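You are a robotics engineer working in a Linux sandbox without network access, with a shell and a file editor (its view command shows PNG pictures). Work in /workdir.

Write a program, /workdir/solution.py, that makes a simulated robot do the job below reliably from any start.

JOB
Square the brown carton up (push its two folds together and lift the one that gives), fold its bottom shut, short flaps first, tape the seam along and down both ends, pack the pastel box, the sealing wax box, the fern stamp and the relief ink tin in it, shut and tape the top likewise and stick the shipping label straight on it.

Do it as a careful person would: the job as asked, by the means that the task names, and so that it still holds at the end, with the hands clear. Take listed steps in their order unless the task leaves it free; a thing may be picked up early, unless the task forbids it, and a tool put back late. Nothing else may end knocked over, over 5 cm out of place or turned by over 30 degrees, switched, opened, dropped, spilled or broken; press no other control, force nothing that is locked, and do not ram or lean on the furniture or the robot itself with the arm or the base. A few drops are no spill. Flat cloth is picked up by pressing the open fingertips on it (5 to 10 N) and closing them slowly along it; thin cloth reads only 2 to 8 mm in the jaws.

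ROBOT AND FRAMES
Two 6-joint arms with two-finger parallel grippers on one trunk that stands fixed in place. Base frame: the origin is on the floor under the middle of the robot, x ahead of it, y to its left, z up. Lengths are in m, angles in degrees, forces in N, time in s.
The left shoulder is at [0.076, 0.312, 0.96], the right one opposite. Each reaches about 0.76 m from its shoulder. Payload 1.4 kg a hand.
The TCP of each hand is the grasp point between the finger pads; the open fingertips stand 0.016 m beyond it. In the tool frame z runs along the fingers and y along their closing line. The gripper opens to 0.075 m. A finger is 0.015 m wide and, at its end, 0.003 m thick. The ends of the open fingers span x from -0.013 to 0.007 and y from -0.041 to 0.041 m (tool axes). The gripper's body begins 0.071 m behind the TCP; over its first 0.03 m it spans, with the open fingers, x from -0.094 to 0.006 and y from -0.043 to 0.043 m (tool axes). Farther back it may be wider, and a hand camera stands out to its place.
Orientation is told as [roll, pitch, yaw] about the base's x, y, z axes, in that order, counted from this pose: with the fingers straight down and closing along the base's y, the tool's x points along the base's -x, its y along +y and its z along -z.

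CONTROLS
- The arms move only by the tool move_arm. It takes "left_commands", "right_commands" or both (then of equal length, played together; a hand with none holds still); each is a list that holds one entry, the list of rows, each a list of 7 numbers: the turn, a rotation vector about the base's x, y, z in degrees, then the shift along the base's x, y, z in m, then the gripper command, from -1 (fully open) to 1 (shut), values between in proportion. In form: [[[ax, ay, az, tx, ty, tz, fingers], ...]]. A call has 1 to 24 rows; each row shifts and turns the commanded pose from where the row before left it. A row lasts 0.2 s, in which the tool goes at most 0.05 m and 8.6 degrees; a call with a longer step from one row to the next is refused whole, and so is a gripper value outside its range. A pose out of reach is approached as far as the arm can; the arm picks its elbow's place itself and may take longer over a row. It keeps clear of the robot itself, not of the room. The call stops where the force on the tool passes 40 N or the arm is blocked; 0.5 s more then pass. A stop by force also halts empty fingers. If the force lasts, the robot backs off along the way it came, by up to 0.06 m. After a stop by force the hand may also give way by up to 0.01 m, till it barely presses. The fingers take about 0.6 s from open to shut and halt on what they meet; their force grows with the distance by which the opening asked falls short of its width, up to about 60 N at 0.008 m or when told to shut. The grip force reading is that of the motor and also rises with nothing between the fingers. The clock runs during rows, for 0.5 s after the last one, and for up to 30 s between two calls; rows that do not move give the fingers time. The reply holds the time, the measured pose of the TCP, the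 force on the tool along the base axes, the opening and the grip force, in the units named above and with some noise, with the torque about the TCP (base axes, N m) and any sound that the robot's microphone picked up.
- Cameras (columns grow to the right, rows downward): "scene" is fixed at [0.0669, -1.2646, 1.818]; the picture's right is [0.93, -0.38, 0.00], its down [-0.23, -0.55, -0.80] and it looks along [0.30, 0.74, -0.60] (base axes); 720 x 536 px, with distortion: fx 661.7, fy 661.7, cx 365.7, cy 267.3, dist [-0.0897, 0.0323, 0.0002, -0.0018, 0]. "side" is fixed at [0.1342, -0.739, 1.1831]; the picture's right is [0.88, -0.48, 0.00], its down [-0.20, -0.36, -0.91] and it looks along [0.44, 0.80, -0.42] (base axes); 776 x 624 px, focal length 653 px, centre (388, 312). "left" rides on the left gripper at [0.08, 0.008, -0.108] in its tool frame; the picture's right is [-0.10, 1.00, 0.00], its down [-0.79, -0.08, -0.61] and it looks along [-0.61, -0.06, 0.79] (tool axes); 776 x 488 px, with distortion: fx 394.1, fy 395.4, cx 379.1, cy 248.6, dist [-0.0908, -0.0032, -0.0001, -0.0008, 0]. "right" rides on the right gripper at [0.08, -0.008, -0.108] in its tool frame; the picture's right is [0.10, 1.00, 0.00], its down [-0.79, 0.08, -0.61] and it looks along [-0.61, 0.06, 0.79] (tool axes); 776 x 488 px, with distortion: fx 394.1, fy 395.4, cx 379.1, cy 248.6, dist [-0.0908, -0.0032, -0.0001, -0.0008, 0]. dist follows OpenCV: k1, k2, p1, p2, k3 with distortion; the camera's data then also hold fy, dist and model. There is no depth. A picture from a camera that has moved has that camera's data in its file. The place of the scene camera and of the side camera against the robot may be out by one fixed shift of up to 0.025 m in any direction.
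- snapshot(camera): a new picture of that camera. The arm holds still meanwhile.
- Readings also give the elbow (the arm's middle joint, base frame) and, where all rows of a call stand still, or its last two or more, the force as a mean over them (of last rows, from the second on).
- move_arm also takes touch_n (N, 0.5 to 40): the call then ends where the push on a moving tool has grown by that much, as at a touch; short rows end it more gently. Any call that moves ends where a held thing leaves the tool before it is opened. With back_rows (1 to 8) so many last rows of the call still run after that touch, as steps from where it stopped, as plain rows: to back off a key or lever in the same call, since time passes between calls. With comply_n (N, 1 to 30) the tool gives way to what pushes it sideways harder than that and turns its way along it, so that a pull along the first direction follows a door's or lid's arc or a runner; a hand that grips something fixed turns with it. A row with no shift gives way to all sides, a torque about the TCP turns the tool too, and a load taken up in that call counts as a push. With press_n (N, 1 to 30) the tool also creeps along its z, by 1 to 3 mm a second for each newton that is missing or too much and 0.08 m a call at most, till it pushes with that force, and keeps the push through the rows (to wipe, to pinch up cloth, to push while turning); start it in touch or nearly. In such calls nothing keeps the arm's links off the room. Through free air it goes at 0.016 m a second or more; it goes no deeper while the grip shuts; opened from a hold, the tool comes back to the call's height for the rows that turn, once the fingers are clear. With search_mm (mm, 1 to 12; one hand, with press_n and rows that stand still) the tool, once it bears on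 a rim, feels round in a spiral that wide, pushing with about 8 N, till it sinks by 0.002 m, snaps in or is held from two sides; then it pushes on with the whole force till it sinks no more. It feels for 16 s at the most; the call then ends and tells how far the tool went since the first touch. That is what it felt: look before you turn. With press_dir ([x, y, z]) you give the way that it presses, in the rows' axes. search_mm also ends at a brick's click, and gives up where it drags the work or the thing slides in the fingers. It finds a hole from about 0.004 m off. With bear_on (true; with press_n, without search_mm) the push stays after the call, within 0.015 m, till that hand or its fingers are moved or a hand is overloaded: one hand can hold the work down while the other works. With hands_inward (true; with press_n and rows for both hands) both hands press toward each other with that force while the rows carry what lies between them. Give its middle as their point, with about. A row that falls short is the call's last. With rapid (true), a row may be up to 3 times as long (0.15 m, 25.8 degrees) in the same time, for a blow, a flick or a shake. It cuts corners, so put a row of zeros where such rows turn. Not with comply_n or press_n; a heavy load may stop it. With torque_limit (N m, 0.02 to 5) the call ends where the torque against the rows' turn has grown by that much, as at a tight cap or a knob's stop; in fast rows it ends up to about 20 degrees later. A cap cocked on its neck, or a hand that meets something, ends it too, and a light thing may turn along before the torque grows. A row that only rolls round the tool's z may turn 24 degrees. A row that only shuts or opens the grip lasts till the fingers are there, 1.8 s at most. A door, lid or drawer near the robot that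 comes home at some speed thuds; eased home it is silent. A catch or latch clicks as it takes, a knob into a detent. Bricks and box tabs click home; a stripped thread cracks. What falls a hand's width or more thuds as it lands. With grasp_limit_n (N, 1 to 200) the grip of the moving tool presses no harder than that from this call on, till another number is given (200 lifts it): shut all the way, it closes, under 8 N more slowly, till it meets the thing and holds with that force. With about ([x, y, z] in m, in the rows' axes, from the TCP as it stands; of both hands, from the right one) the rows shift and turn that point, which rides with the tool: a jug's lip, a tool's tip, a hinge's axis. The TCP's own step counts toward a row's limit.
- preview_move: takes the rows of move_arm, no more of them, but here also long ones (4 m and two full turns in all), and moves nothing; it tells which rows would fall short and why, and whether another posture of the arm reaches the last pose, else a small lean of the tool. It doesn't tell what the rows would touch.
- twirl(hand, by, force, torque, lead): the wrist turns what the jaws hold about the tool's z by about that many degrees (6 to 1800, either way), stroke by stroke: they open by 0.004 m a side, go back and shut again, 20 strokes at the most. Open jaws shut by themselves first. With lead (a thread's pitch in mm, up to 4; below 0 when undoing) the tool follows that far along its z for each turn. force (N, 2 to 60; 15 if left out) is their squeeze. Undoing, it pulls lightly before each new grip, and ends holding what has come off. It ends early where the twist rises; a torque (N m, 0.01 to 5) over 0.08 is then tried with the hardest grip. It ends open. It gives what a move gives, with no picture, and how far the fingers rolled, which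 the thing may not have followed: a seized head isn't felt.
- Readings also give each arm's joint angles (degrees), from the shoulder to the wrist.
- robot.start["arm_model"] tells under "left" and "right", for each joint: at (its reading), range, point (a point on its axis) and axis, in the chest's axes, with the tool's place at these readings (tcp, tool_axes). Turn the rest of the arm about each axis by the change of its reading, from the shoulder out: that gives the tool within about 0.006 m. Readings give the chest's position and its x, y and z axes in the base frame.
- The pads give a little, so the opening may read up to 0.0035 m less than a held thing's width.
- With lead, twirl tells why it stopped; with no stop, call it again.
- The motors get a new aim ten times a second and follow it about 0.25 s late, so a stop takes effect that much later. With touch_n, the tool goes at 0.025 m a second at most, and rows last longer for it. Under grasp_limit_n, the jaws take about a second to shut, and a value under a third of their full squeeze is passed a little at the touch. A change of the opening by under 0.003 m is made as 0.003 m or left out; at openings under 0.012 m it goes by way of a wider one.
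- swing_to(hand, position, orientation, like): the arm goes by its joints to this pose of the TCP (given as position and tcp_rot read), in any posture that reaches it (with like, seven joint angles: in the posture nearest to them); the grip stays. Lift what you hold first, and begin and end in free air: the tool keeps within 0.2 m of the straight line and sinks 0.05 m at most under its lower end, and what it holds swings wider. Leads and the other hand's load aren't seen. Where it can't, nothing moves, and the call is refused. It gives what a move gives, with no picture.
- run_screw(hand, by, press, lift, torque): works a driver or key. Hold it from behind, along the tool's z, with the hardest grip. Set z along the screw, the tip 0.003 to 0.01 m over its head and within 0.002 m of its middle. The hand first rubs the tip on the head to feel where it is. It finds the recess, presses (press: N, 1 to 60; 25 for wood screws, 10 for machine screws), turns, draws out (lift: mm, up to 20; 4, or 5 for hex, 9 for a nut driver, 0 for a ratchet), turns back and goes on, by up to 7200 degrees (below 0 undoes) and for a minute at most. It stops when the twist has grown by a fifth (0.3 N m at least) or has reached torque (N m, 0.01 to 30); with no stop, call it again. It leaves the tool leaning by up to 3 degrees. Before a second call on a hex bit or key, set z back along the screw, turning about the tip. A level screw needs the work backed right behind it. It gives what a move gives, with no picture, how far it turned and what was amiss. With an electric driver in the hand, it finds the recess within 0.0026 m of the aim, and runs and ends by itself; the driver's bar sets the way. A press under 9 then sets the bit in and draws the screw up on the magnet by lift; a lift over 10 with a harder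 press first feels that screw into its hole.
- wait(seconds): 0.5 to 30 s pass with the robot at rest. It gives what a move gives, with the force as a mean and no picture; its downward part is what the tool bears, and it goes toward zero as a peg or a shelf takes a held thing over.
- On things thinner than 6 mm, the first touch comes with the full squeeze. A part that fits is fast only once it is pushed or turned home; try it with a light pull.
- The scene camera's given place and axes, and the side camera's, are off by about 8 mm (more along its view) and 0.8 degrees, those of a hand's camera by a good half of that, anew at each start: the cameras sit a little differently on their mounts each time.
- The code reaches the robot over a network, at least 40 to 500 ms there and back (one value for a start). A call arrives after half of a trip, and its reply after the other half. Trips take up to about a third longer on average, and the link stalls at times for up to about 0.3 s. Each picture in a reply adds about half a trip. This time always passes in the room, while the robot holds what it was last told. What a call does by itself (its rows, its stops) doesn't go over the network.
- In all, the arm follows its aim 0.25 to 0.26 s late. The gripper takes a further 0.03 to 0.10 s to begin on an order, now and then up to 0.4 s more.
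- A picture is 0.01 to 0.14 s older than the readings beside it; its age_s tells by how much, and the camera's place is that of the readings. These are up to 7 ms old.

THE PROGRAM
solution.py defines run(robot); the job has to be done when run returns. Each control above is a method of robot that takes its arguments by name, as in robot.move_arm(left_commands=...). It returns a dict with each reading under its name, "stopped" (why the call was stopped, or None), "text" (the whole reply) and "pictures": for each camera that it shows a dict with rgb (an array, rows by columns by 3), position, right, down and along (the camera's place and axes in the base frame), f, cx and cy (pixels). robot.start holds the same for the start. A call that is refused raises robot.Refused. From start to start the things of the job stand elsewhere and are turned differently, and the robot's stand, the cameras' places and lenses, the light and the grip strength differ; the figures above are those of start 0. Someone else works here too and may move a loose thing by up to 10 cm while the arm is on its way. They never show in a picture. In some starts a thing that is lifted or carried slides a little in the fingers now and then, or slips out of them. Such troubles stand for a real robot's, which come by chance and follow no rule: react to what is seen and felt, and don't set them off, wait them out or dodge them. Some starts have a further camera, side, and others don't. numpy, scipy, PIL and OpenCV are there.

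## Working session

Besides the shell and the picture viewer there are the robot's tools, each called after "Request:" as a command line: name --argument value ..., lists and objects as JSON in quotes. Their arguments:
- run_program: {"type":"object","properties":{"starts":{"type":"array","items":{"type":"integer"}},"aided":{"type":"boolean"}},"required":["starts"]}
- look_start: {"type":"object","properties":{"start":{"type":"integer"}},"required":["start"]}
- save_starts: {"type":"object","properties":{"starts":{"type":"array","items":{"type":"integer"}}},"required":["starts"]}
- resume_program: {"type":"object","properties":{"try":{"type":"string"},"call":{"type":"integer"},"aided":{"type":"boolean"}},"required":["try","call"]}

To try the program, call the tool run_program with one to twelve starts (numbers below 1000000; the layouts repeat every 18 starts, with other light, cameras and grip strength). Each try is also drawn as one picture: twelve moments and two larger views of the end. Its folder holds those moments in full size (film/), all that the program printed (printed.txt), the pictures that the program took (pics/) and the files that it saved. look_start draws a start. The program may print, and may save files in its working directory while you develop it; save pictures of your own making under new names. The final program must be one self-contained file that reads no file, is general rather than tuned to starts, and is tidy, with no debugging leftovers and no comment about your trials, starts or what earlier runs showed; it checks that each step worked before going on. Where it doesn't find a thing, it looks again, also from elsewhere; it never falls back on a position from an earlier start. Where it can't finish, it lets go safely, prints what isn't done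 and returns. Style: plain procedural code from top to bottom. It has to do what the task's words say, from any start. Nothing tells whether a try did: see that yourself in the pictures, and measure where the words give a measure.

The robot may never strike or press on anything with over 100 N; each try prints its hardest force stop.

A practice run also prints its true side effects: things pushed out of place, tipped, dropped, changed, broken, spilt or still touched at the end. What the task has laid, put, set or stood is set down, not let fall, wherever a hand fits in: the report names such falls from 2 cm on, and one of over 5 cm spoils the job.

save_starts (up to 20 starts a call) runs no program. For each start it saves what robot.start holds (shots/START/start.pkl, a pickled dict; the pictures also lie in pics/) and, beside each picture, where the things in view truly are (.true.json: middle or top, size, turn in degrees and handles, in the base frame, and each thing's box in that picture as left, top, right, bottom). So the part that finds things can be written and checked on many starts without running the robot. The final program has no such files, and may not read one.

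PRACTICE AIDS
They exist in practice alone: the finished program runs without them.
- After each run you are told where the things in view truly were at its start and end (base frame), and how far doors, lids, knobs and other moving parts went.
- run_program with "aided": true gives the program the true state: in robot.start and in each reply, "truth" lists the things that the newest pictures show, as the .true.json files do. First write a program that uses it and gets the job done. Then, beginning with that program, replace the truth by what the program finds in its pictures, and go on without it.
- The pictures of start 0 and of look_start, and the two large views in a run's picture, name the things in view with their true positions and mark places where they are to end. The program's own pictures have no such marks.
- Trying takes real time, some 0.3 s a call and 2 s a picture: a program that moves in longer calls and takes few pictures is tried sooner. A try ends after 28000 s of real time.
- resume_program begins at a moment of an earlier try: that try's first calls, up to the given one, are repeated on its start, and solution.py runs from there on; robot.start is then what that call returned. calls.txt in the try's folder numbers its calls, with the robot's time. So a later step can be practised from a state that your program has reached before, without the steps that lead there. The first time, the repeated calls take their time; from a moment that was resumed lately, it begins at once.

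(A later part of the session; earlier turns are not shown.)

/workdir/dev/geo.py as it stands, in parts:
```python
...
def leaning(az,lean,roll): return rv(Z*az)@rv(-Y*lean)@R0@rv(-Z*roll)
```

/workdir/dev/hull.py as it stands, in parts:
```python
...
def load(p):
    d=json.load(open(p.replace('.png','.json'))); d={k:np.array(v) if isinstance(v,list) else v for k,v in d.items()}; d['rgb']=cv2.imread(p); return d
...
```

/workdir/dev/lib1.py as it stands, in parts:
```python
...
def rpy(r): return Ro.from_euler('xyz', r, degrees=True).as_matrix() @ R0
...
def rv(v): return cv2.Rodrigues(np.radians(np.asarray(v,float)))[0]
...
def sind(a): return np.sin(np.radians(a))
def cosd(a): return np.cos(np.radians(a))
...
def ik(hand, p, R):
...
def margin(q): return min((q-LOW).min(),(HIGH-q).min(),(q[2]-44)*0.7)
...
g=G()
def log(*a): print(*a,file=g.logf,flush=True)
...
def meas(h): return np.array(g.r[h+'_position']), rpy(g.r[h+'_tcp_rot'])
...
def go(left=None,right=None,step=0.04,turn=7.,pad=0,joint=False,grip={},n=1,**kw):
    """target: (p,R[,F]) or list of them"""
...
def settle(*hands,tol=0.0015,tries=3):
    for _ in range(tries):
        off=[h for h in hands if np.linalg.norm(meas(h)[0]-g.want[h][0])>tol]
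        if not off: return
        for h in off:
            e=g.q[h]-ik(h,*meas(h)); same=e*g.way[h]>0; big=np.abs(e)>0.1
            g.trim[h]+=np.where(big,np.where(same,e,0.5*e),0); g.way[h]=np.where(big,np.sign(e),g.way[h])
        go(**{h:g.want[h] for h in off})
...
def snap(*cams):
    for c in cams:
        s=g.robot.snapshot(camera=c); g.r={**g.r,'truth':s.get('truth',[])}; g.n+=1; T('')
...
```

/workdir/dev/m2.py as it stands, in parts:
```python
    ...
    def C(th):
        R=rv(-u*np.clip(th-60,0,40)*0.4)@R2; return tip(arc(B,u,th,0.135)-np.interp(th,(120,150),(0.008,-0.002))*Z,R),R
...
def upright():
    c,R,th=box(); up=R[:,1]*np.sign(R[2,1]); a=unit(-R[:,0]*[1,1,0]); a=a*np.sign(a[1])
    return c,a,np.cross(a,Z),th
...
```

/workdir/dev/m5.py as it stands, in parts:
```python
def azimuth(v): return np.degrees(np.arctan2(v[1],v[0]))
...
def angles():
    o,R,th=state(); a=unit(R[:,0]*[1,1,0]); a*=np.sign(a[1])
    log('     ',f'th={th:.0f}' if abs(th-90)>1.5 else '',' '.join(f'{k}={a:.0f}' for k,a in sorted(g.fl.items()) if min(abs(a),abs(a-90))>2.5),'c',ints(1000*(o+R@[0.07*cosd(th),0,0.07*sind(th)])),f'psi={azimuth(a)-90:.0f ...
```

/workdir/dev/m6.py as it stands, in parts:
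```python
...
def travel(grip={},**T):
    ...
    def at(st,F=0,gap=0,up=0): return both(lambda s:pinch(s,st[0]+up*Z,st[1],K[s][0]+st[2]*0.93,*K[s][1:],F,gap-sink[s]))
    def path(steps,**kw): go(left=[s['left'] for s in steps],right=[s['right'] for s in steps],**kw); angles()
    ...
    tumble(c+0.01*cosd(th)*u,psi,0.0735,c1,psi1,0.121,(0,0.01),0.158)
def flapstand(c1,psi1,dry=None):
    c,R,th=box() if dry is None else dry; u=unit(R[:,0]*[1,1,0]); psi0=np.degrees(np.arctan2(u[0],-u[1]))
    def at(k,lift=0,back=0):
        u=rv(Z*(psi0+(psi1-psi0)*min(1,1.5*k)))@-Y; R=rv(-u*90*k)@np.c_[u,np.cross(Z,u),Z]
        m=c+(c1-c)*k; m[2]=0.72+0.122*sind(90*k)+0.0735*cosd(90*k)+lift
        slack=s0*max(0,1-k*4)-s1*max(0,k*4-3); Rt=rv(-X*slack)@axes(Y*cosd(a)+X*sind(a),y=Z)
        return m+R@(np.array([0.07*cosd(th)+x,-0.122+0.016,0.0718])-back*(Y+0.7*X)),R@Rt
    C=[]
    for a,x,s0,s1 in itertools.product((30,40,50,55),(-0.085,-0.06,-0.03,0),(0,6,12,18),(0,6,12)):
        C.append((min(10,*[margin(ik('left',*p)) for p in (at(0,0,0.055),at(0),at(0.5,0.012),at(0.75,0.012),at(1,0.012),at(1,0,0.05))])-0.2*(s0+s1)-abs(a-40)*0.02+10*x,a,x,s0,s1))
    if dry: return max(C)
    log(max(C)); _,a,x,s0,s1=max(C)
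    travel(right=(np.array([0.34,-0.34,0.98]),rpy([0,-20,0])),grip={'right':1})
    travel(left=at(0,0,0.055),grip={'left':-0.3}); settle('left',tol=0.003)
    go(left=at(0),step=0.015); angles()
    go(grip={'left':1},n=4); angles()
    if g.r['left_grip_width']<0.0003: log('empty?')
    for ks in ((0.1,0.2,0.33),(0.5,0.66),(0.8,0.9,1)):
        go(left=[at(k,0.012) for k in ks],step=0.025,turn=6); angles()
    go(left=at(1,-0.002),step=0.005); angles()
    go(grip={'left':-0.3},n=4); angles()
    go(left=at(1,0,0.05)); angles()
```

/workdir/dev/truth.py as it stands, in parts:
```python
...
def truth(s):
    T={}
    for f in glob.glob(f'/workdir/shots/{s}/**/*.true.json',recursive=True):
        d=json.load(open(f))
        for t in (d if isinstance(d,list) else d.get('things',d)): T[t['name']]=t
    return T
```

View /workdir/runs/056_start0/film.png

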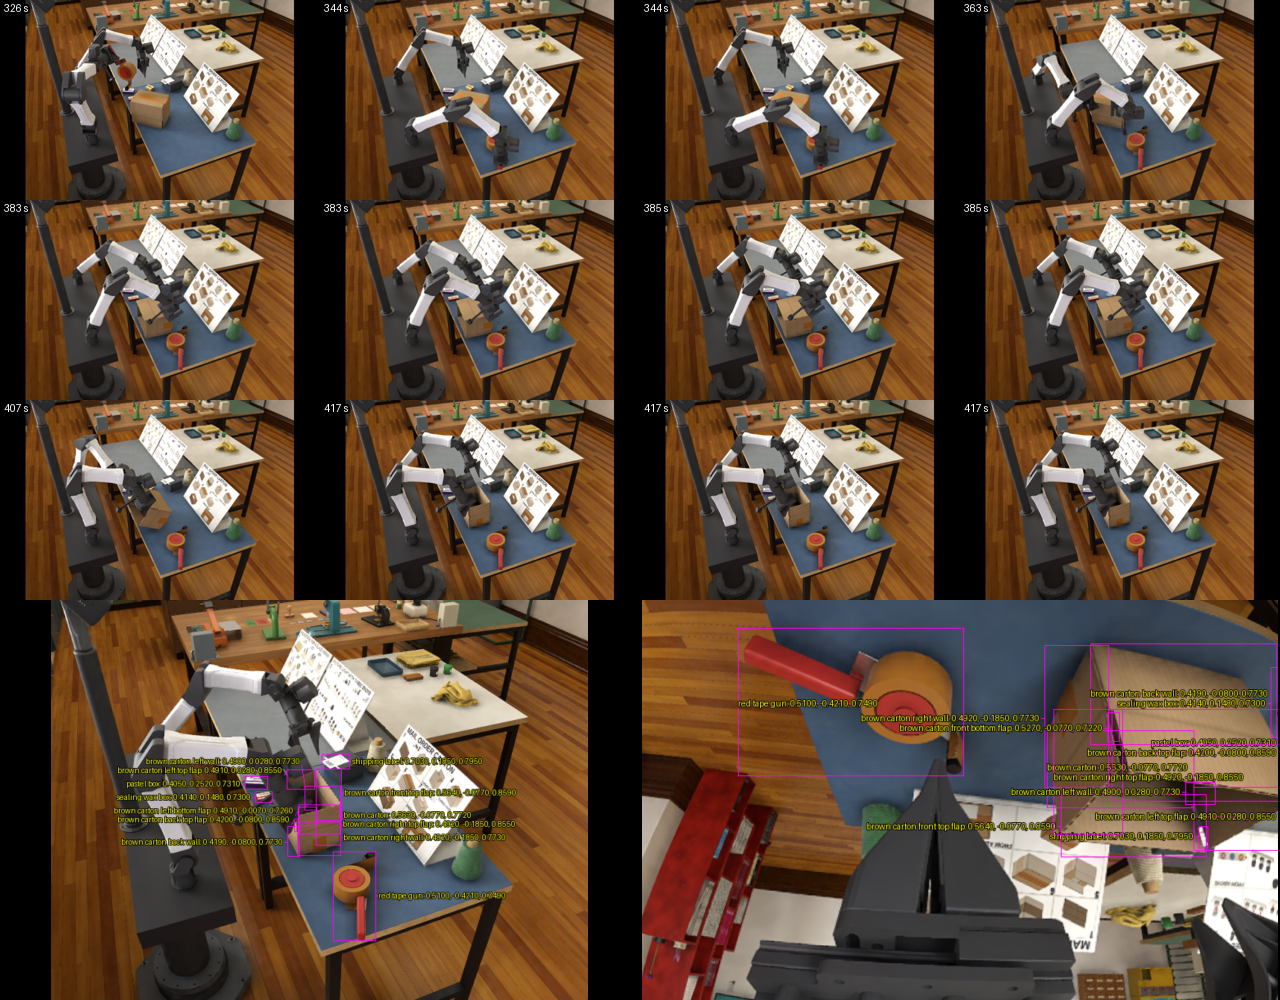

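View /workdir/view/layouts.jpg

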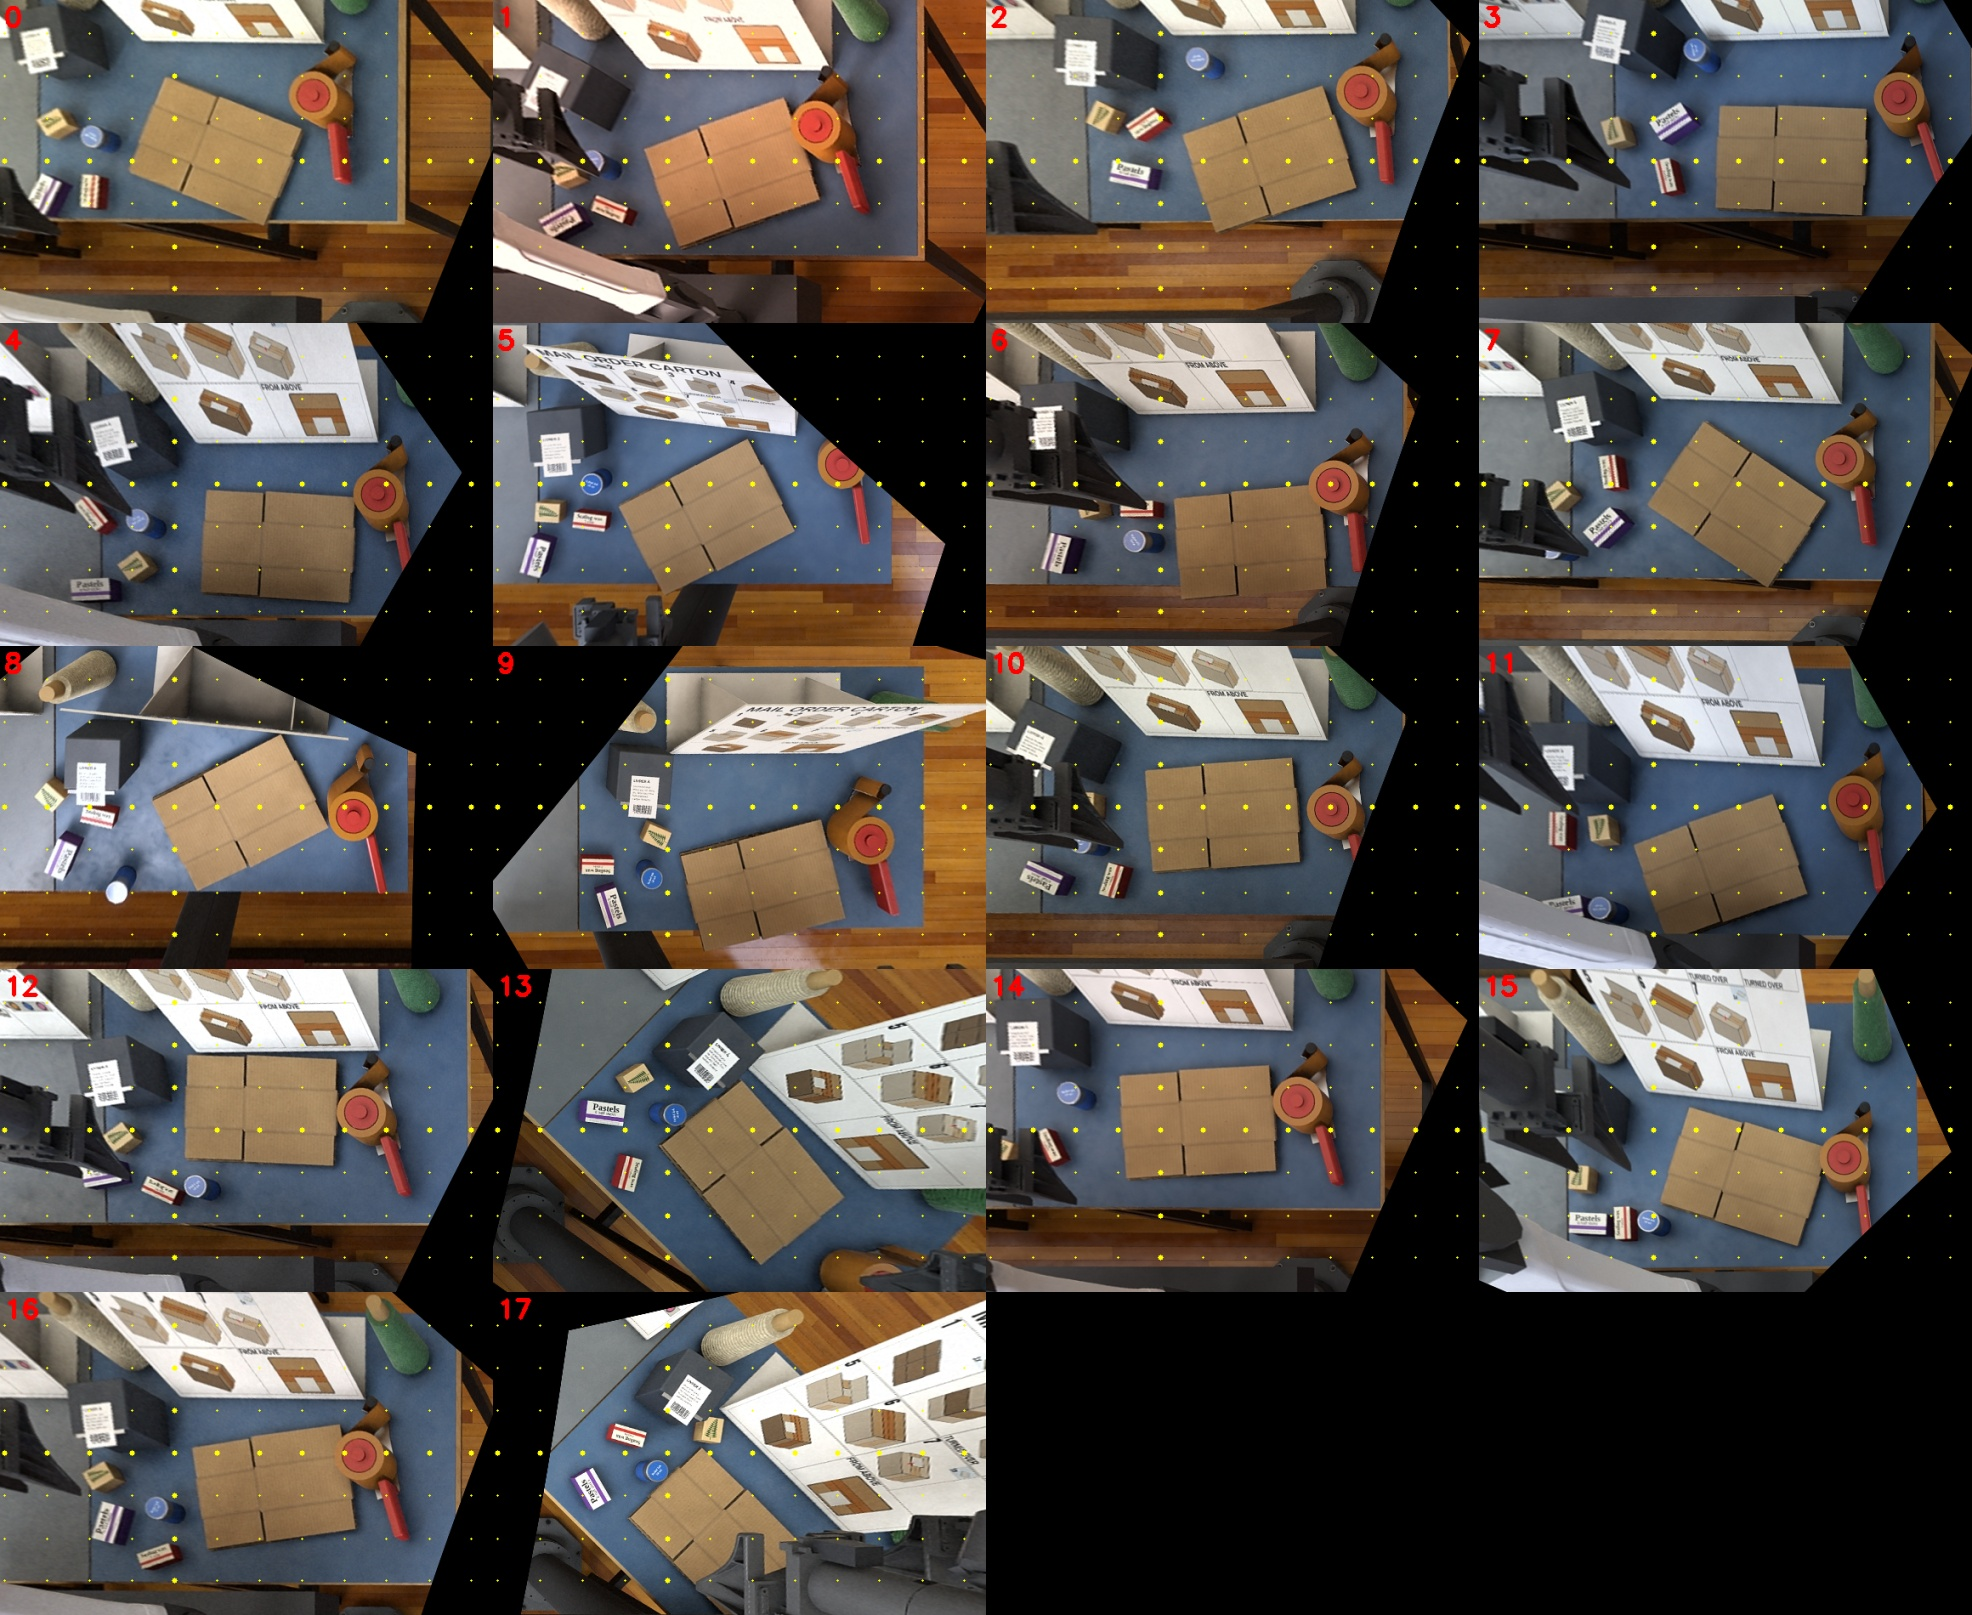

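```bash
cd /workdir; cat dev/truth.py; cat dev/cam.py; python3 - <<'EOF'
import json,glob,numpy as np
for n in range(18):
    T={}
    for f in glob.glob(f'/workdir/shots/{n}/pics/*.true.json'):
        d=json.load(open(f)); d=d if isinstance(d,list) else d.get('things',d)
        for t in d: T[t['name']]=t
    def s(k):
        t=T.get(k); return '   -   ' if not t else f"{t['centre'][0]*100:.0f},{t['centre'][1]*100:.0f},{t['yaw']:.0f}"
    print(n,' | '.join(s(k) for k in ('brown carton','pastel box','sealing wax box','fern stamp','relief ink tin','shipping label')))
EOF
```

```text
import json,glob
def truth(s):
    T={}
    for f in glob.glob(f'/workdir/shots/{s}/**/*.true.json',recursive=True):
        d=json.load(open(f))
        for t in (d if isinstance(d,list) else d.get('things',d)): T[t['name']]=t
    return T
import numpy as np, cv2
def project(pic, P):
    d=np.asarray(P,float)-pic['position']
    z=d@pic['along']; x=(d@pic['right'])/z; y=(d@pic['down'])/z
    k1,k2,p1,p2,k3=pic.get('dist',np.zeros(5)); r2=np.minimum(x*x+y*y,2.2)
    s=1+r2*(k1+r2*(k2+r2*k3))
    u=x*s+2*p1*x*y+p2*(r2+2*x*x); v=y*s+p1*(r2+2*y*y)+2*p2*x*y
    return np.stack([pic['cx']+pic['f']*u, pic['cy']+pic.get('fy',pic['f'])*v],-1)
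def ortho(pic, c, yaw, size, z, res=0.0005):
    a=np.radians(yaw); ex=np.array([np.cos(a),np.sin(a),0]); ey=np.array([-np.sin(a),np.cos(a),0])
    u=np.arange(-size[0]/2,size[0]/2,res); v=np.arange(size[1]/2,-size[1]/2,-res)
    P=np.array([c[0],c[1],z])+u[None,:,None]*ex+v[:,None,None]*ey
    m=project(pic,P).astype(np.float32)
    return cv2.remap(pic['rgb'],m[...,0],m[...,1],cv2.INTER_CUBIC)
def grid(im,size,res,step=0.02):
    im=np.ascontiguousarray(im)
    for x in np.arange(-np.floor(size[0]/2/step)*step,size[0]/2,step):
        X=int((x+size[0]/2)/res); cv2.line(im,(X,0),(X,im.shape[0]),(0,255,0) if abs(x)<1e-6 else (90,90,90),1); cv2.putText(im,f'{x*100:.0f}',(X+2,12),0,0.4,(255,255,0))
    for y in np.arange(-np.floor(size[1]/2/step)*step,size[1]/2,step):
        Y=int((size[1]/2-y)/res); cv2.line(im,(0,Y),(im.shape[1],Y),(0,255,0) if abs(y)<1e-6 else (90,90,90),1); cv2.putText(im,f'{y*100:.0f}',(2,Y-2),0,0.4,(255,255,0))
    return im
0 54,-6,-111 | 40,25,-26 | 41,15,-4 | 57,23,-149 | 54,12,62 | 70,18,-78
1 41,-11,-71 | 32,20,119 | 35,9,68 | 43,19,-158 | 45,11,-83 | 57,15,-117
2 47,-22,-73 | 46,2,-102 | 57,-2,123 | 59,8,62 | 71,-16,98 | 67,3,-95
3 49,-26,-93 | 57,-7,-58 | 44,-5,-168 | 55,6,-73 | 72,-14,14 | 70,-0,-103
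4 37,-15,-93 | 26,19,-87 | 43,19,39 | 31,9,36 | 41,7,120 | 54,7,-75
5 38,-5,-63 | 33,28,164 | 41,16,-97 | 44,25,176 | 51,14,-107 | 58,19,-85
6 35,-13,-85 | 33,24,166 | 43,6,-89 | 44,16,106 | 36,4,-140 | 58,16,-86
7 52,-14,-123 | 42,9,-46 | 55,8,8 | 49,20,-137 | 37,19,-38 | 64,8,-78
8 47,-9,-63 | 40,26,157 | 50,18,-103 | 55,28,-41 | 34,12,9 | 62,15,-92
9 30,-18,-76 | 28,12,-163 | 37,15,88 | 44,1,-23 | 35,3,-22 | 56,7,-95
10 48,-12,-85 | 34,21,66 | 33,6,-16 | 50,12,88 | 42,11,-91 | 59,15,-115
11 34,-12,-71 | 26,16,-81 | 44,18,179 | 44,8,97 | 26,6,93 | 53,9,-90
12 52,-16,-92 | 36,13,-79 | 33,-0,-115 | 45,8,-144 | 33,-10,-53 | 54,4,-81
13 48,-11,-142 | 57,18,-98 | 43,13,164 | 64,11,32 | 56,4,6 | 67,1,-135
14 50,-6,-86 | 35,29,-89 | 44,20,-154 | 42,30,71 | 55,13,-79 | 64,18,-87
15 44,-17,-108 | 30,12,-93 | 31,4,2 | 41,14,-95 | 30,-3,-106 | 52,11,-97
16 41,-17,-81 | 34,12,-16 | 26,2,-70 | 44,14,-149 | 36,0,-28 | 52,7,-83
17 36,-8,-136 | 42,17,30 | 55,9,74 | 56,-10,-99 | 46,4,-41 | 62,1,-125
```

```bash
cd /workdir; grep -n "384.2" runs/056_start0/calls.txt; python3 - <<'EOF'
import re
s=open('dev/m6.py').read()
s=s.replace("def flapstand(c1,psi1,dry=None):","def flapstand(c1,psi1,dry=None,foot=0.122):").replace("m=c+(c1-c)*k; m[2]=0.72+0.122*sind(90*k)+0.0735*cosd(90*k)+lift","m=c+(c1-c)*k; m[2]=0.72+foot*sind(90*k)+0.0735*cosd(90*k)+lift")
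open('dev/m6.py','w').write(s)
EOF
cat > dev/e36.py <<'EOF'
def main():
    flapstand(np.array([0.40,-0.19,0]),0,foot=0.052)
    travel(left=(np.array([0.34,0.25,0.98]),rpy([0,-20,0])))
    c,a,f,th=upright(); k=azimuth(f)
    def dive(P,az,zs):
        R=leaning(az,0,0); at=lambda z:(np.r_[P[:2],z],R)
        travel(right=at(0.93),grip={'right':-0.4}); settle('right',tol=0.003)
        for z in zs:
            go(right=at(z),step=0.012); angles()
            if meas('right')[0][2]-z>0.012: break
        snap('side'); go(right=at(0.93),step=0.02); angles()
    dive(c-0.036*f,k,(0.82,0.80,0.79,0.78,0.77,0.76,0.75))
    c,a,f,th=upright(); k=azimuth(f)
    dive(c+0.004*a,k+90,(0.84,0.80,0.785,0.77,0.76,0.75))
EOF
dev/b e36
```

```text
172:172 384.2 s move_arm
```

Request:
resume_program --try "056_start0" --call 172 --aided true

```text
start 0: the program ran to its end; ended at 453 s after 33 calls; force stops 0; side effects: none; picture: runs/057_start0/film.png
truly, at the start (base frame, m): brown carton middle [0.54, -0.063, 0.722], turned -111.0 degrees; pastel box middle [0.405, 0.252, 0.731], turned -26.0 degrees; brown carton inside top [0.498, -0.047, 0.793], turned -111.0 degrees; sealing wax box middle [0.414, 0.148, 0.73], turned -4.0 degrees; fern stamp middle [0.572, 0.229, 0.732], turned -149.0 degrees; relief ink tin middle [0.535, 0.124, 0.737], turned 62.0 degrees; shipping label middle [0.703, 0.185, 0.795], turned -78.0 degrees; brown carton back bottom flap middle [0.409, -0.163, 0.731], turned to 0.0 degrees (shut 90.0, open 0.0); brown carton front bottom flap middle [0.459, -0.032, 0.722], turned to 0.0 degrees (shut 90.0, open 0.0); brown carton right bottom flap middle [0.4, -0.197, 0.724], turned to -0.0 degrees (shut 90.0, open 0.0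); brown carton left bottom flap middle [0.476, -0.001, 0.728], turned to 0.0 degrees (shut 90.0, open 0.0); brown carton back wall middle [0.489, -0.194, 0.731], turned to 178.0 degrees (shut 90.0, open 0.0); brown carton right wall middle [0.477, -0.227, 0.724], turned to 2.0 degrees (shut 90.0, open 0.0); brown carton left wall middle [0.553, -0.031, 0.728], turned to 2.0 degrees (shut 90.0, open 0.0); brown carton back top flap middle [0.57, -0.225, 0.731], turned to 0.0 degrees (shut 90.0, open 0.0); brown carton right top flap middle [0.554, -0.256, 0.724], turned to -0.0 degrees (shut 90.0, open 0.0)
truly, at the end (base frame, m): brown carton middle [0.489, -0.188, 0.772], turned -92.0 degrees; pastel box middle [0.405, 0.252, 0.731], turned -26.0 degrees; brown carton inside top [0.418, -0.186, 0.728], turned -92.0 degrees; sealing wax box middle [0.414, 0.148, 0.73], turned -4.0 degrees; relief ink tin middle [0.535, 0.124, 0.737], turned 62.0 degrees; shipping label middle [0.703, 0.185, 0.795], turned -78.0 degrees; brown carton front top flap middle [0.489, -0.188, 0.859], turned to 0.8 degrees (shut 90.0, open 0.0); brown carton back top flap middle [0.347, -0.185, 0.859], turned to 1.1 degrees (shut 90.0, open 0.0); brown carton left top flap middle [0.421, -0.08, 0.855], turned to 0.0 degrees (shut 90.0, open 0.0); brown carton right top flap middle [0.414, -0.294, 0.855], turned to -0.0 degrees (shut 90.0, open 0.0); brown carton back wall middle [0.346, -0.185, 0.773], turned to 90.9 degrees (shut 90.0, open 0.0); brown carton left wall middle [0.421, -0.08, 0.773], turned to 89.1 degrees (shut 90.0, open 0.0); brown carton right wall middle [0.414, -0.294, 0.773], turned to 89.1 degrees (shut 90.0, open 0.0); brown carton front bottom flap middle [0.454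, -0.187, 0.722], turned to 90.1 degrees (shut 90.0, open 0.0); brown carton back bottom flap middle [0.381, -0.186, 0.722], turned to 89.9 degrees (shut 90.0, open 0.0); brown carton left bottom flap middle [0.42, -0.116, 0.726], turned to 89.8 degrees (shut 90.0, open 0.0)
truly, parts that move: brown carton back bottom flap turns from 90 (shut) to 0 (open) degrees: 0 at the start, 0 to 90.1 on the way, 89.9 at the end; brown carton front bottom flap turns from 90 (shut) to 0 (open) degrees: 0 at the start, 0 to 90.2 on the way, 90.1 at the end; brown carton right bottom flap turns from 90 (shut) to 0 (open) degrees: -0 at the start, -0 to 89.9 on the way, 89.8 at the end; brown carton left bottom flap turns from 90 (shut) to 0 (open) degrees: 0 at the start, 0 to 89.9 on the way, 89.8 at the end; brown carton back wall turns from 90 (shut) to 0 (open) degrees: 178 at the start, 90.9 to 178 on the way, 90.9 at the end; brown carton right wall turns from 90 (shut) to 0 (open) degrees: 2 at the start, 2 to 89.1 on the way, 89.1 at the end; brown carton left wall turns from 90 (shut) to 0 (open) degrees: 2 at the start, 2 to 89.1 on the way, 89.1 at the end; brown carton back top flap turns from 90 (shut) to 0 (open) degrees: 0 at the start, 0 to 1.7 on the way, 1.1 at the end
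```

```bash
cd /workdir; dev/r; dev/pics "" 0.8 2
```

```text
/workdir/runs/057_start0
resumed /workdir/runs/056_start0/hist.pkl 384.2 384.2(3.7, 55, 0, 18, 12) travel right 4 (0, 0)
t387.7 R e3,0,0/1 F-1,0,0 travel left 4 (6, 20)
t395.9 L e-2,3,-1/0 F3,-3,-1
t397.1 L e-1,0,-2/1 F3,-3,-1
t399.2 L e0,1,1/0 F2,-2,-1 c 495,-167,794 psi=-3 up=-0
t401.4 L e7,-6,28/6 F-1,1,-3 ft=-13 c 496,-172,794 psi=-2 up=2
t403.4 L e3,1,4/1 F2,-3,-2 ft=-4 c 467,-166,814 psi=-0 up=44
t405.6 L e1,1,1/1 F-1,1,1 c 431,-171,808 psi=0 up=85
t407.8 L e4,-1,11/2 F0,-1,-2 ft=4 c 422,-181,785 psi=0 up=99
t409.4 L e7,-2,17/2 F1,-2,-3 ft=8 c 422,-184,780 psi=0 up=100
t411.4 L e4,0,8/1 F0,-1,-2 c 417,-187,773 psi=-2 
t412.8 L e-2,2,0/1 F0,0,0 c 418,-187,773 psi=-2 travel left 4 (0, 0)
t417.2 L e-2,1,1/0 F0,0,-1 travel right 4 (0, 0)
t420.1 R e-3,1,-4/0 F0,0,5
t421.4 R e1,-1,0/0 F0,0,4
t424.4 R e1,-2,-1/0 F0,0,0 c 418,-187,773 psi=-2 
t425.8 R e0,-2,-2/0 F0,0,1 c 418,-187,773 psi=-2 
t427.0 R e0,-2,-3/0 F0,0,1 c 418,-187,773 psi=-2 
t428.2 R e-1,-2,-2/1 F0,0,1 c 418,-187,773 psi=-2 
t429.4 R e-1,-2,6/1 F0,0,-4 c 417,-187,773 psi=-2 
t430.6 R e-1,-2,15/1 F0,1,-9 c 417,-187,773 psi=-2 
t434.2 R e0,-3,-2/1 F0,0,3 c 418,-187,773 psi=-2 travel right 4 (0, 0)
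t438.5 R e0,-2,-4/1 F0,1,2
t439.8 R e0,0,-2/0 F0,1,3
t442.4 R e-1,1,-2/0 F0,0,1 c 418,-187,773 psi=-2 
t444.2 R e0,1,-3/0 F0,0,1 c 418,-187,773 psi=-2 
t445.7 R e-1,0,-3/0 F0,0,1 c 418,-187,773 psi=-2 
t447.1 R e-1,1,-2/0 F0,0,1 c 418,-187,773 psi=-2 
t448.3 R e-1,1,-2/0 F0,0,0 c 418,-187,773 psi=-2 
t449.5 R e1,2,0/1 F0,0,0 c 418,-187,773 psi=-2 
t453.1 R e0,1,-2/0 F0,0,2 c 418,-187,773 psi=-2 
```

View /workdir/view/b.jpg

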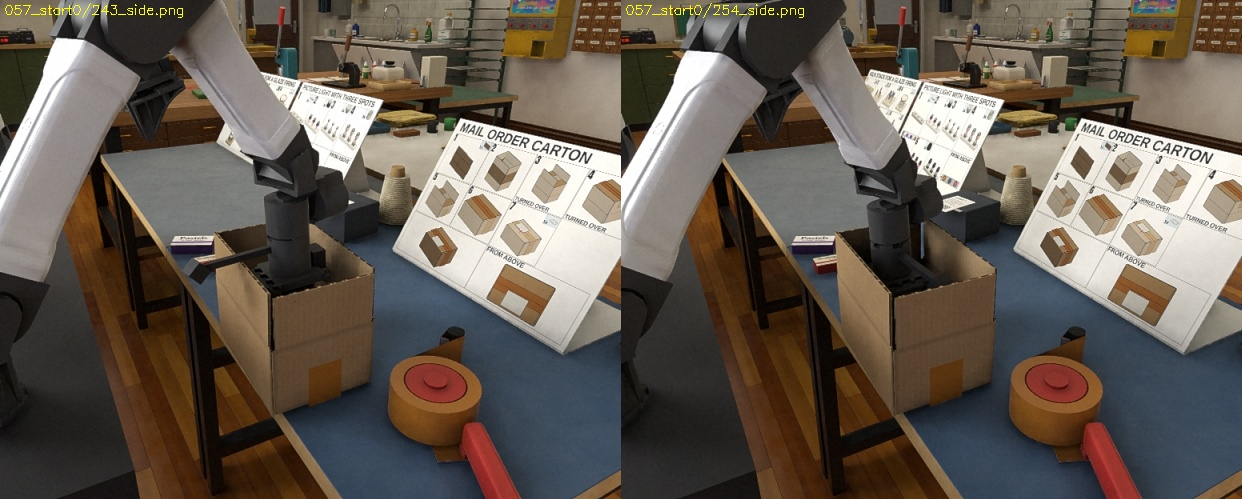

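```bash
cd /workdir
cat >> dev/m8.py <<'EOF'
GOODS={'pastel box':(0.085,0.048,0.022),'sealing wax box':(0.075,0.036,0.02),'fern stamp':(0.056,0.044,0.024),'relief ink tin':(0.05,0.05,0.035)}
BASE={'left':np.array([0.06,0.3,0]),'right':np.array([0.06,-0.3,0])}
def thing(name):
    t=T(name); return np.array([*t['centre'][:2],0.72]),t['yaw']+90*(t['size'][1]>t['size'][0])
def gripping(P,az,lean,tilt=0):
    R=leaning(az,lean,0)@rv(X*tilt); return P+(0.006+0.016*cosd(lean)+0.007*sind(lean)+0.025*abs(sind(tilt)))*Z,R
def pick(h,name):
    P,yaw=thing(name); size=GOODS[name]; C=[]
    for az,lean,tilt in itertools.product(range(0,360,15 if 'tin' in name else 90 if 'stamp' in name else 180),range(0,51,10),(0,-6,6,-12,12)):
        p,R=gripping(P,yaw+az,lean,tilt); q=ik(h,p,R); m=min(margin(q),margin(ik(h,p+0.05*Z,R)))
        C.append((min(m,8)*5-lean*0.5-abs(tilt)-abs(q[5])*0.03-4*(az%180>0 and 'stamp' in name),az,lean,tilt))
    _,az,lean,tilt=max(C); p,R=gripping(P,yaw+az,lean,tilt); log('  pick',name,max(C)); width=size[0] if az%180 else size[1]
    travel(**{h:(p+0.05*Z,R)},grip={h:-1}); settle(h,tol=0.003)
    go(**{h:(p,R)},step=0.015); go(grip={h:1},n=1,grasp_limit_n=15); log('  width',g.r[h+'_grip_width'],width)
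    go(**{h:(p+0.05*Z,R)},step=0.02); return lean,tilt,g.r[h+'_grip_width']
def letgo(h,w): go(grip={h:max(-1,1-(w+0.012)/0.0375)},n=3)
def shift(h,name,P):
    lean,tilt,w=pick(h,name); p,R=gripping(P,azimuth(P-BASE[h]),lean,tilt)
    go(**{h:(p+0.05*Z,R)},joint=True); go(**{h:(p-0.001*Z,R)},step=0.015); letgo(h,w); go(**{h:(p+0.06*Z,R)},step=0.03)
def pack(name,x,y,z):
    lean,tilt,w=pick('left',name); c,a,f,th=upright(); k=azimuth(-a); P=c+x*a+y*f; P[2]=0.72
    def at(up,lean): return P+(0.022+up)*Z,leaning(k,lean,0)
    high=next(at(0.185,l) for l in range(0,40,4) if margin(ik('left',*at(0.185,l)))>8); log('  margins',[round(margin(ik('left',*at(u,0)))) for u in (0.185,0.15,0.12,0.08,0.01)])
    travel(left=high); settle('left',tol=0.003); angles()
    go(left=at(0.11,0),step=0.02); settle('left',tol=0.002); go(left=at(z+0.015,0),step=0.015); angles(); go(left=at(z,0),step=0.008); angles()
    letgo('left',w); log(T(name)['centre'],T(name)['tilt'])
    if 'pastel' in name:
        for d in (0.004,0.008,0.012,-0.004,-0.008,-0.012,0):
            p,R=at(0.035,0); go(left=(p+d*a,R),step=0.006); angles()
    go(left=[at(0.11,0),high],step=0.025); angles()
EOF
cat > dev/e37.py <<'EOF'
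def main():
    travel(right=(np.array([0.34,-0.34,0.98]),rpy([0,-20,0])),grip={'right':1})
    travel(left=(np.array([0.40,0.18,0.95]),leaning(-10,15,0)),grip={'left':-1}); snap('left')
    shift('left','relief ink tin',np.array([0.43,0.46,0.72])); shift('left','sealing wax box',np.array([0.43,0.36,0.72]))
    go(left=(np.array([0.40,0.25,0.95]),leaning(-10,15,0)),joint=True); snap('left'); go(grip={'left':-0.3},grasp_limit_n=200)
    flapstand(np.array([0.42,0.02,0]),0,foot=0.054)
    for k in (('pastel box',-0.004,0.02,0.006),('sealing wax box',-0.004,-0.025,0.006),('fern stamp',-0.004,0.02,0.028),('relief ink tin',-0.004,-0.025,0.026)): pack(*k)
    travel(left=(np.array([0.42,0.0,0.97]),leaning(-40,25,0))); snap('left')
EOF
dev/b e37; python3 -c "
import sys; sys.path.insert(0,'dev'); from truth import truth
T=truth(0)
for k in ('pastel box','sealing wax box','fern stamp','relief ink tin','shipping label'): print(T[k])"
```

```text
{'name': 'pastel box', 'centre': [0.405, 0.252, 0.731], 'size': [0.085, 0.048, 0.022], 'yaw': -26.0, 'tilt': 0, 'foot_top_z': [0.72, 0.742], 'box': [186, 187, 240, 266]}
{'name': 'sealing wax box', 'centre': [0.414, 0.148, 0.73], 'size': [0.075, 0.036, 0.02], 'yaw': -4.0, 'tilt': 0, 'foot_top_z': [0.72, 0.74], 'box': [108, 208, 164, 267]}
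{'name': 'fern stamp', 'centre': [0.572, 0.229, 0.732], 'size': [0.044, 0.056, 0.024], 'yaw': -149.0, 'tilt': 0, 'foot_top_z': [0.72, 0.744]}
{'name': 'relief ink tin', 'centre': [0.535, 0.124, 0.737], 'size': [0.05, 0.05, 0.035], 'yaw': 62.0, 'tilt': 0, 'foot_top_z': [0.72, 0.755], 'box': [134, 292, 181, 334]}
{'name': 'shipping label', 'centre': [0.703, 0.185, 0.795], 'size': [0.06, 0.09, 0.0], 'yaw': -78.0, 'tilt': 0, 'foot_top_z': [0.794, 0.796]}
```

Request:
resume_program --try "056_start0" --call 172 --aided true

```text
start 0: the program ran to its end; ended at 591 s after 90 calls; force stops 0; side effects: none; picture: runs/058_start0/film.png
truly, at the start (base frame, m): brown carton middle [0.54, -0.063, 0.722], turned -111.0 degrees; pastel box middle [0.405, 0.252, 0.731], turned -26.0 degrees; brown carton inside top [0.498, -0.047, 0.793], turned -111.0 degrees; sealing wax box middle [0.414, 0.148, 0.73], turned -4.0 degrees; fern stamp middle [0.572, 0.229, 0.732], turned -149.0 degrees; relief ink tin middle [0.535, 0.124, 0.737], turned 62.0 degrees; shipping label middle [0.703, 0.185, 0.795], turned -78.0 degrees; brown carton back bottom flap middle [0.409, -0.163, 0.731], turned to 0.0 degrees (shut 90.0, open 0.0); brown carton front bottom flap middle [0.459, -0.032, 0.722], turned to 0.0 degrees (shut 90.0, open 0.0); brown carton right bottom flap middle [0.4, -0.197, 0.724], turned to -0.0 degrees (shut 90.0, open 0.0); brown carton left bottom flap middle [0.476, -0.001, 0.728], turned to 0.0 degrees (shut 90.0, open 0.0); brown carton back wall middle [0.489, -0.194, 0.731], turned to 178.0 degrees (shut 90.0, open 0.0); brown carton right wall middle [0.477, -0.227, 0.724], turned to 2.0 degrees (shut 90.0, open 0.0); brown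 carton left wall middle [0.553, -0.031, 0.728], turned to 2.0 degrees (shut 90.0, open 0.0); brown carton back top flap middle [0.57, -0.225, 0.731], turned to 0.0 degrees (shut 90.0, open 0.0); brown carton right top flap middle [0.554, -0.256, 0.724], turned to -0.0 degrees (shut 90.0, open 0.0)
truly, at the end (base frame, m): brown carton middle [0.502, 0.031, 0.773], turned -91.0 degrees; pastel box middle [0.443, 0.029, 0.738], turned -87.0 degrees; sealing wax box middle [0.384, 0.035, 0.743], turned -90.0 degrees; fern stamp middle [0.45, 0.038, 0.761], turned -179.0 degrees; relief ink tin middle [0.409, 0.032, 0.785], turned -117.0 degrees; shipping label middle [0.703, 0.185, 0.795], turned -78.0 degrees; brown carton back top flap middle [0.357, 0.03, 0.859], turned to -1.5 degrees (shut 90.0, open 0.0); brown carton front top flap middle [0.502, 0.031, 0.859], turned to -0.8 degrees (shut 90.0, open 0.0); brown carton right top flap middle [0.429, -0.077, 0.855], turned to 0.0 degrees (shut 90.0, open 0.0); brown carton left top flap middle [0.431, 0.138, 0.855], turned to -1.4 degrees (shut 90.0, open 0.0); brown carton back wall middle [0.358, 0.03, 0.772], turned to 90.9 degrees (shut 90.0, open 0.0); brown carton right wall middle [0.429, -0.077, 0.772], turned to 89.1 degrees (shut 90.0, open 0.0); brown carton left wall middle [0.431, 0.137, 0.772], turned to 89.1 degrees (shut 90.0, open 0.0); brown carton right bottom flap middle [0.429, -0.041, 0.725], turned to 89.7 degrees (shut 90.0, open 0.0); brown carton back bottom flap middle [0.394, 0.029, 0.722], turned to 89.9 degrees (shut 90.0, open 0.0); brown carton front bottom flap middle [0.466, 0.031, 0.722], turned to 90.0 degrees (shut 90.0, open 0.0)
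truly, parts that move: brown carton back bottom flap turns from 90 (shut) to 0 (open) degrees: 0 at the start, 0 to 90 on the way, 89.9 at the end; brown carton front bottom flap turns from 90 (shut) to 0 (open) degrees: 0 at the start, 0 to 90 on the way, 90 at the end; brown carton right bottom flap turns from 90 (shut) to 0 (open) degrees: -0 at the start, -0 to 89.8 on the way, 89.7 at the end; brown carton left bottom flap turns from 90 (shut) to 0 (open) degrees: 0 at the start, 0 to 89.8 on the way, 89.7 at the end; brown carton back wall turns from 90 (shut) to 0 (open) degrees: 178 at the start, 90.9 to 178 on the way, 90.9 at the end; brown carton right wall turns from 90 (shut) to 0 (open) degrees: 2 at the start, 2 to 89.1 on the way, 89.1 at the end; brown carton left wall turns from 90 (shut) to 0 (open) degrees: 2 at the start, 2 to 89.1 on the way, 89.1 at the end; brown carton back top flap turns from 90 (shut) to 0 (open) degrees: 0 at the start, -1.7 to 1.3 on the way, -1.5 at the end
```

```bash
cd /workdir; dev/r; dev/pics "" 0.7 3
```

```text
/workdir/runs/058_start0
resumed /workdir/runs/056_start0/hist.pkl 384.2 384.2 travel right 4 (0, 0)
t387.2 R e3,-1,0/1 F-1,0,1 travel left 4 (0, 0)
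t390.1 L e-2,1,1/0 F0,0,0 pick relief ink tin ((36.77256194154989), 30, 0, 0) travel left 4 (0, 0)
t395.6 L e0,1,2/0 F0,0,-1
t397.4 L e0,1,0/0 F0,0,-1
t400.6 L e1,1,-3/0 F0,0,0 width 0.0484 0.05
t402.1 L e-2,3,-5/1 F0,0,1
t405.1 L e-3,2,-5/1 F0,0,1
t406.9 L e-3,2,-3/0 F0,0,2
t408.8 L e-3,1,-4/0 F0,0,2
t410.4 L e0,3,-1/0 F0,0,-1 pick sealing wax box ((39.48123491671328), 0, 0, 0) travel left 4 (6, 0)
t413.9 L e-2,-3,1/1 F0,0,-1
t415.1 L e1,1,-1/1 F0,0,-1
t417.0 L e0,2,0/1 F0,0,-1
t421.0 L e-1,4,-3/1 F0,0,0 width 0.0356 0.036
t422.6 L e0,4,-2/1 F0,0,2
t424.9 L e0,4,-2/1 F0,-1,0
t426.7 L e-1,5,-2/1 F0,-1,0
t428.4 L e-3,5,-3/1 F0,-1,0
t430.0 L e-1,5,0/1 F0,-1,0
t432.0 L e0,0,0/0 F0,0,0
t433.9 L e0,0,0/0 F0,0,0(7.6, 40, 0, 12, 0) travel right 87 (0, 0)
t436.2 R e0,0,-2/0 F-1,0,2 travel left 3 (0, 12)
t442.3 L e-2,1,2/0 F1,-1,0
t444.3 L e0,0,0/0 F1,-1,-1 c 495,-167,794 psi=-3 up=0
t446.5 L e3,-5,22/5 F1,-1,-3 ft=-9 c 496,-169,794 psi=-2 up=0
t448.8 L e2,0,2/1 F-2,2,1 ft=-3 c 471,-98,813 psi=-1 up=47
t451.0 L e-2,3,-5/1 F-1,1,1 c 437,-30,807 psi=0 up=86
t453.4 L e-1,3,-2/1 F0,0,1 c 417,32,787 psi=-0 
t455.1 L e2,2,2/1 F0,-1,-1 c 419,30,778 psi=-0 
t457.4 L e1,1,-3/0 F0,0,1 c 420,29,773 psi=-0 
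t458.8 L e0,0,0/1 F0,0,0 c 420,29,773 psi=-0 pick pastel box ((39.517755341670885), 0, 0, 0) travel left 2 (20, 0)
t464.3 L e-2,0,-2/1 F0,0,-1
t466.1 L e-1,0,1/0 F0,0,-1
t469.1 L e-3,0,-1/1 F0,0,0 width 0.048 0.048
t470.7 L e-1,2,-1/1 F0,0,1 margins [-21, -5, 1, 6, 10] travel left 0 (20, 0)
t475.2 L e-1,1,-2/1 F0,0,0 c 420,27,773 psi=-0 WARN ('left', array([ 40., 59., 47., 75., 91., -50.]))
t477.1 L e0,1,1/1 F0,0,-2
t479.3 L e0,0,1/0 F0,0,-1 c 423,26,773 psi=1 
t480.7 L e6,-6,11/2 F0,1,-3 c 426,27,775 psi=-0 TEXT ['the left forearm leant on something, up to 4 N']
t482.5 L e6,-6,11/2 F0,1,-3[0.451, 0.024, 0.738] 0 TEXT ['the left forearm leant on something, up to 4 N']
t484.5 L e-3,2,-4/1 F0,0,1 c 432,29,773 psi=-0 
t485.7 L e0,-1,-2/0 F0,0,0 c 432,29,773 psi=-0 
t486.9 L e-1,-2,-1/0 F0,0,-1 c 432,30,773 psi=-0 
t488.6 L e0,1,0/0 F0,0,0 c 432,30,773 psi=-0 
t489.9 L e0,1,1/0 F0,0,0 c 432,31,773 psi=-0 
t491.1 L e0,0,2/0 F0,0,-1 c 432,31,773 psi=-0 
t492.5 L e-1,1,-4/1 F0,0,-1 c 432,30,773 psi=-0 WARN ('left', array([ 40., 57., 47., 75., 91., -51.]))
t494.8 L e1,1,-1/0 F0,0,0 c 432,31,773 psi=-0 pick sealing wax box ((39.99499232824279), 0, 0, 0) travel left 2 (6, 12)
t500.1 L e-2,2,-2/1 F0,0,0
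t501.3 L e1,-1,0/0 F0,0,1
t503.1 L e1,-2,2/0 F0,0,-2
t506.9 L e-1,-2,-1/0 F0,0,0 width 0.0356 0.036
t508.6 L e0,-3,0/0 F0,0,0 margins [1, 8, 12, 16, 19] travel left 4 (6, 12)
t513.9 L e-1,-1,1/0 F0,0,0 c 432,31,773 psi=-0 
t515.7 L e-1,0,-1/0 F0,0,1
t518.0 L e-1,-1,12/0 F1,0,-5 c 432,31,773 psi=-0 
t519.4 L e-1,-1,25/0 F2,0,-9 c 432,31,772 psi=-0 
t521.7 L e-2,0,28/0 F2,0,-11[0.39, 0.035, 0.746] 74
t524.4 L e0,2,0/0 F0,0,1 c 429,31,773 psi=-0 pick fern stamp ((28.477829641162156), 0, 20, 0) travel left 4 (6, 12)
t528.5 L e3,1,2/1 F0,0,0
t529.9 L e-4,-1,-2/1 F0,0,-1
t531.1 L e-2,2,-5/1 F0,0,2
t532.4 L e-1,-1,2/0 F0,0,0
t534.2 L e0,-3,2/0 F0,0,-1
t537.5 L e-1,-3,-2/0 F0,0,1 width 0.0438 0.044
t539.1 L e-2,-3,-2/1 F0,0,1 margins [-21, -11, -3, 3, 8] travel left 4 (0, 12)
t542.9 L e-5,-1,6/1 F1,0,-2
t544.1 L e0,1,-5/1 F0,0,-1
t545.6 L e4,-1,2/1 F0,0,-1
t546.8 L e1,1,-2/0 F0,0,0 c 429,31,773 psi=-0 WARN ('left', array([ 39., 61., 42., 77., 91., -51.]))
t548.7 L e0,1,0/0 F0,0,0 WARN ('left', array([ 39., 61., 46., 73., 91., -51.]))
t550.8 L e-1,-1,-1/0 F0,0,-1 c 429,31,773 psi=-0 
t552.2 L e0,-1,9/0 F1,0,-5 c 430,31,773 psi=-0 
t554.5 L e0,-1,11/0 F1,0,-5[0.454, 0.039, 0.761] 0 WARN ('left', array([ 40., 60., 42., 77., 91., -51.]))
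t557.1 L e-1,0,-3/0 F0,0,2 c 436,30,773 psi=0 pick relief ink tin ((39.991050204241986), 30, 0, 0) travel left 4 (12, 0)
t563.0 L e0,1,1/0 F0,0,-2
t564.9 L e-2,1,0/0 F0,0,0
t568.0 L e-4,0,-3/1 F0,0,2 width 0.0484 0.05
t569.6 L e-2,2,-3/1 F0,0,1 margins [0, 7, 11, 15, 18] travel left 0 (0, 12)
t575.0 L e-2,-1,0/1 F0,0,-2 c 436,30,773 psi=0 
t577.0 L e-2,1,-3/1 F0,0,1
t578.3 L e0,-1,-2/0 F0,0,2
t580.3 L e1,-2,12/0 F1,0,-7 c 436,30,772 psi=-0 
t581.8 L e2,-2,25/1 F2,0,-11 c 436,30,772 psi=-0 
t584.0 L e3,-2,27/1 F2,0,-11[0.411, 0.032, 0.787] 13
t586.5 L e0,1,-1/1 F0,0,0 c 430,30,772 psi=-1 travel left 10 (0, 0)
t589.7 L e2,1,-1/0 F0,0,-1
```

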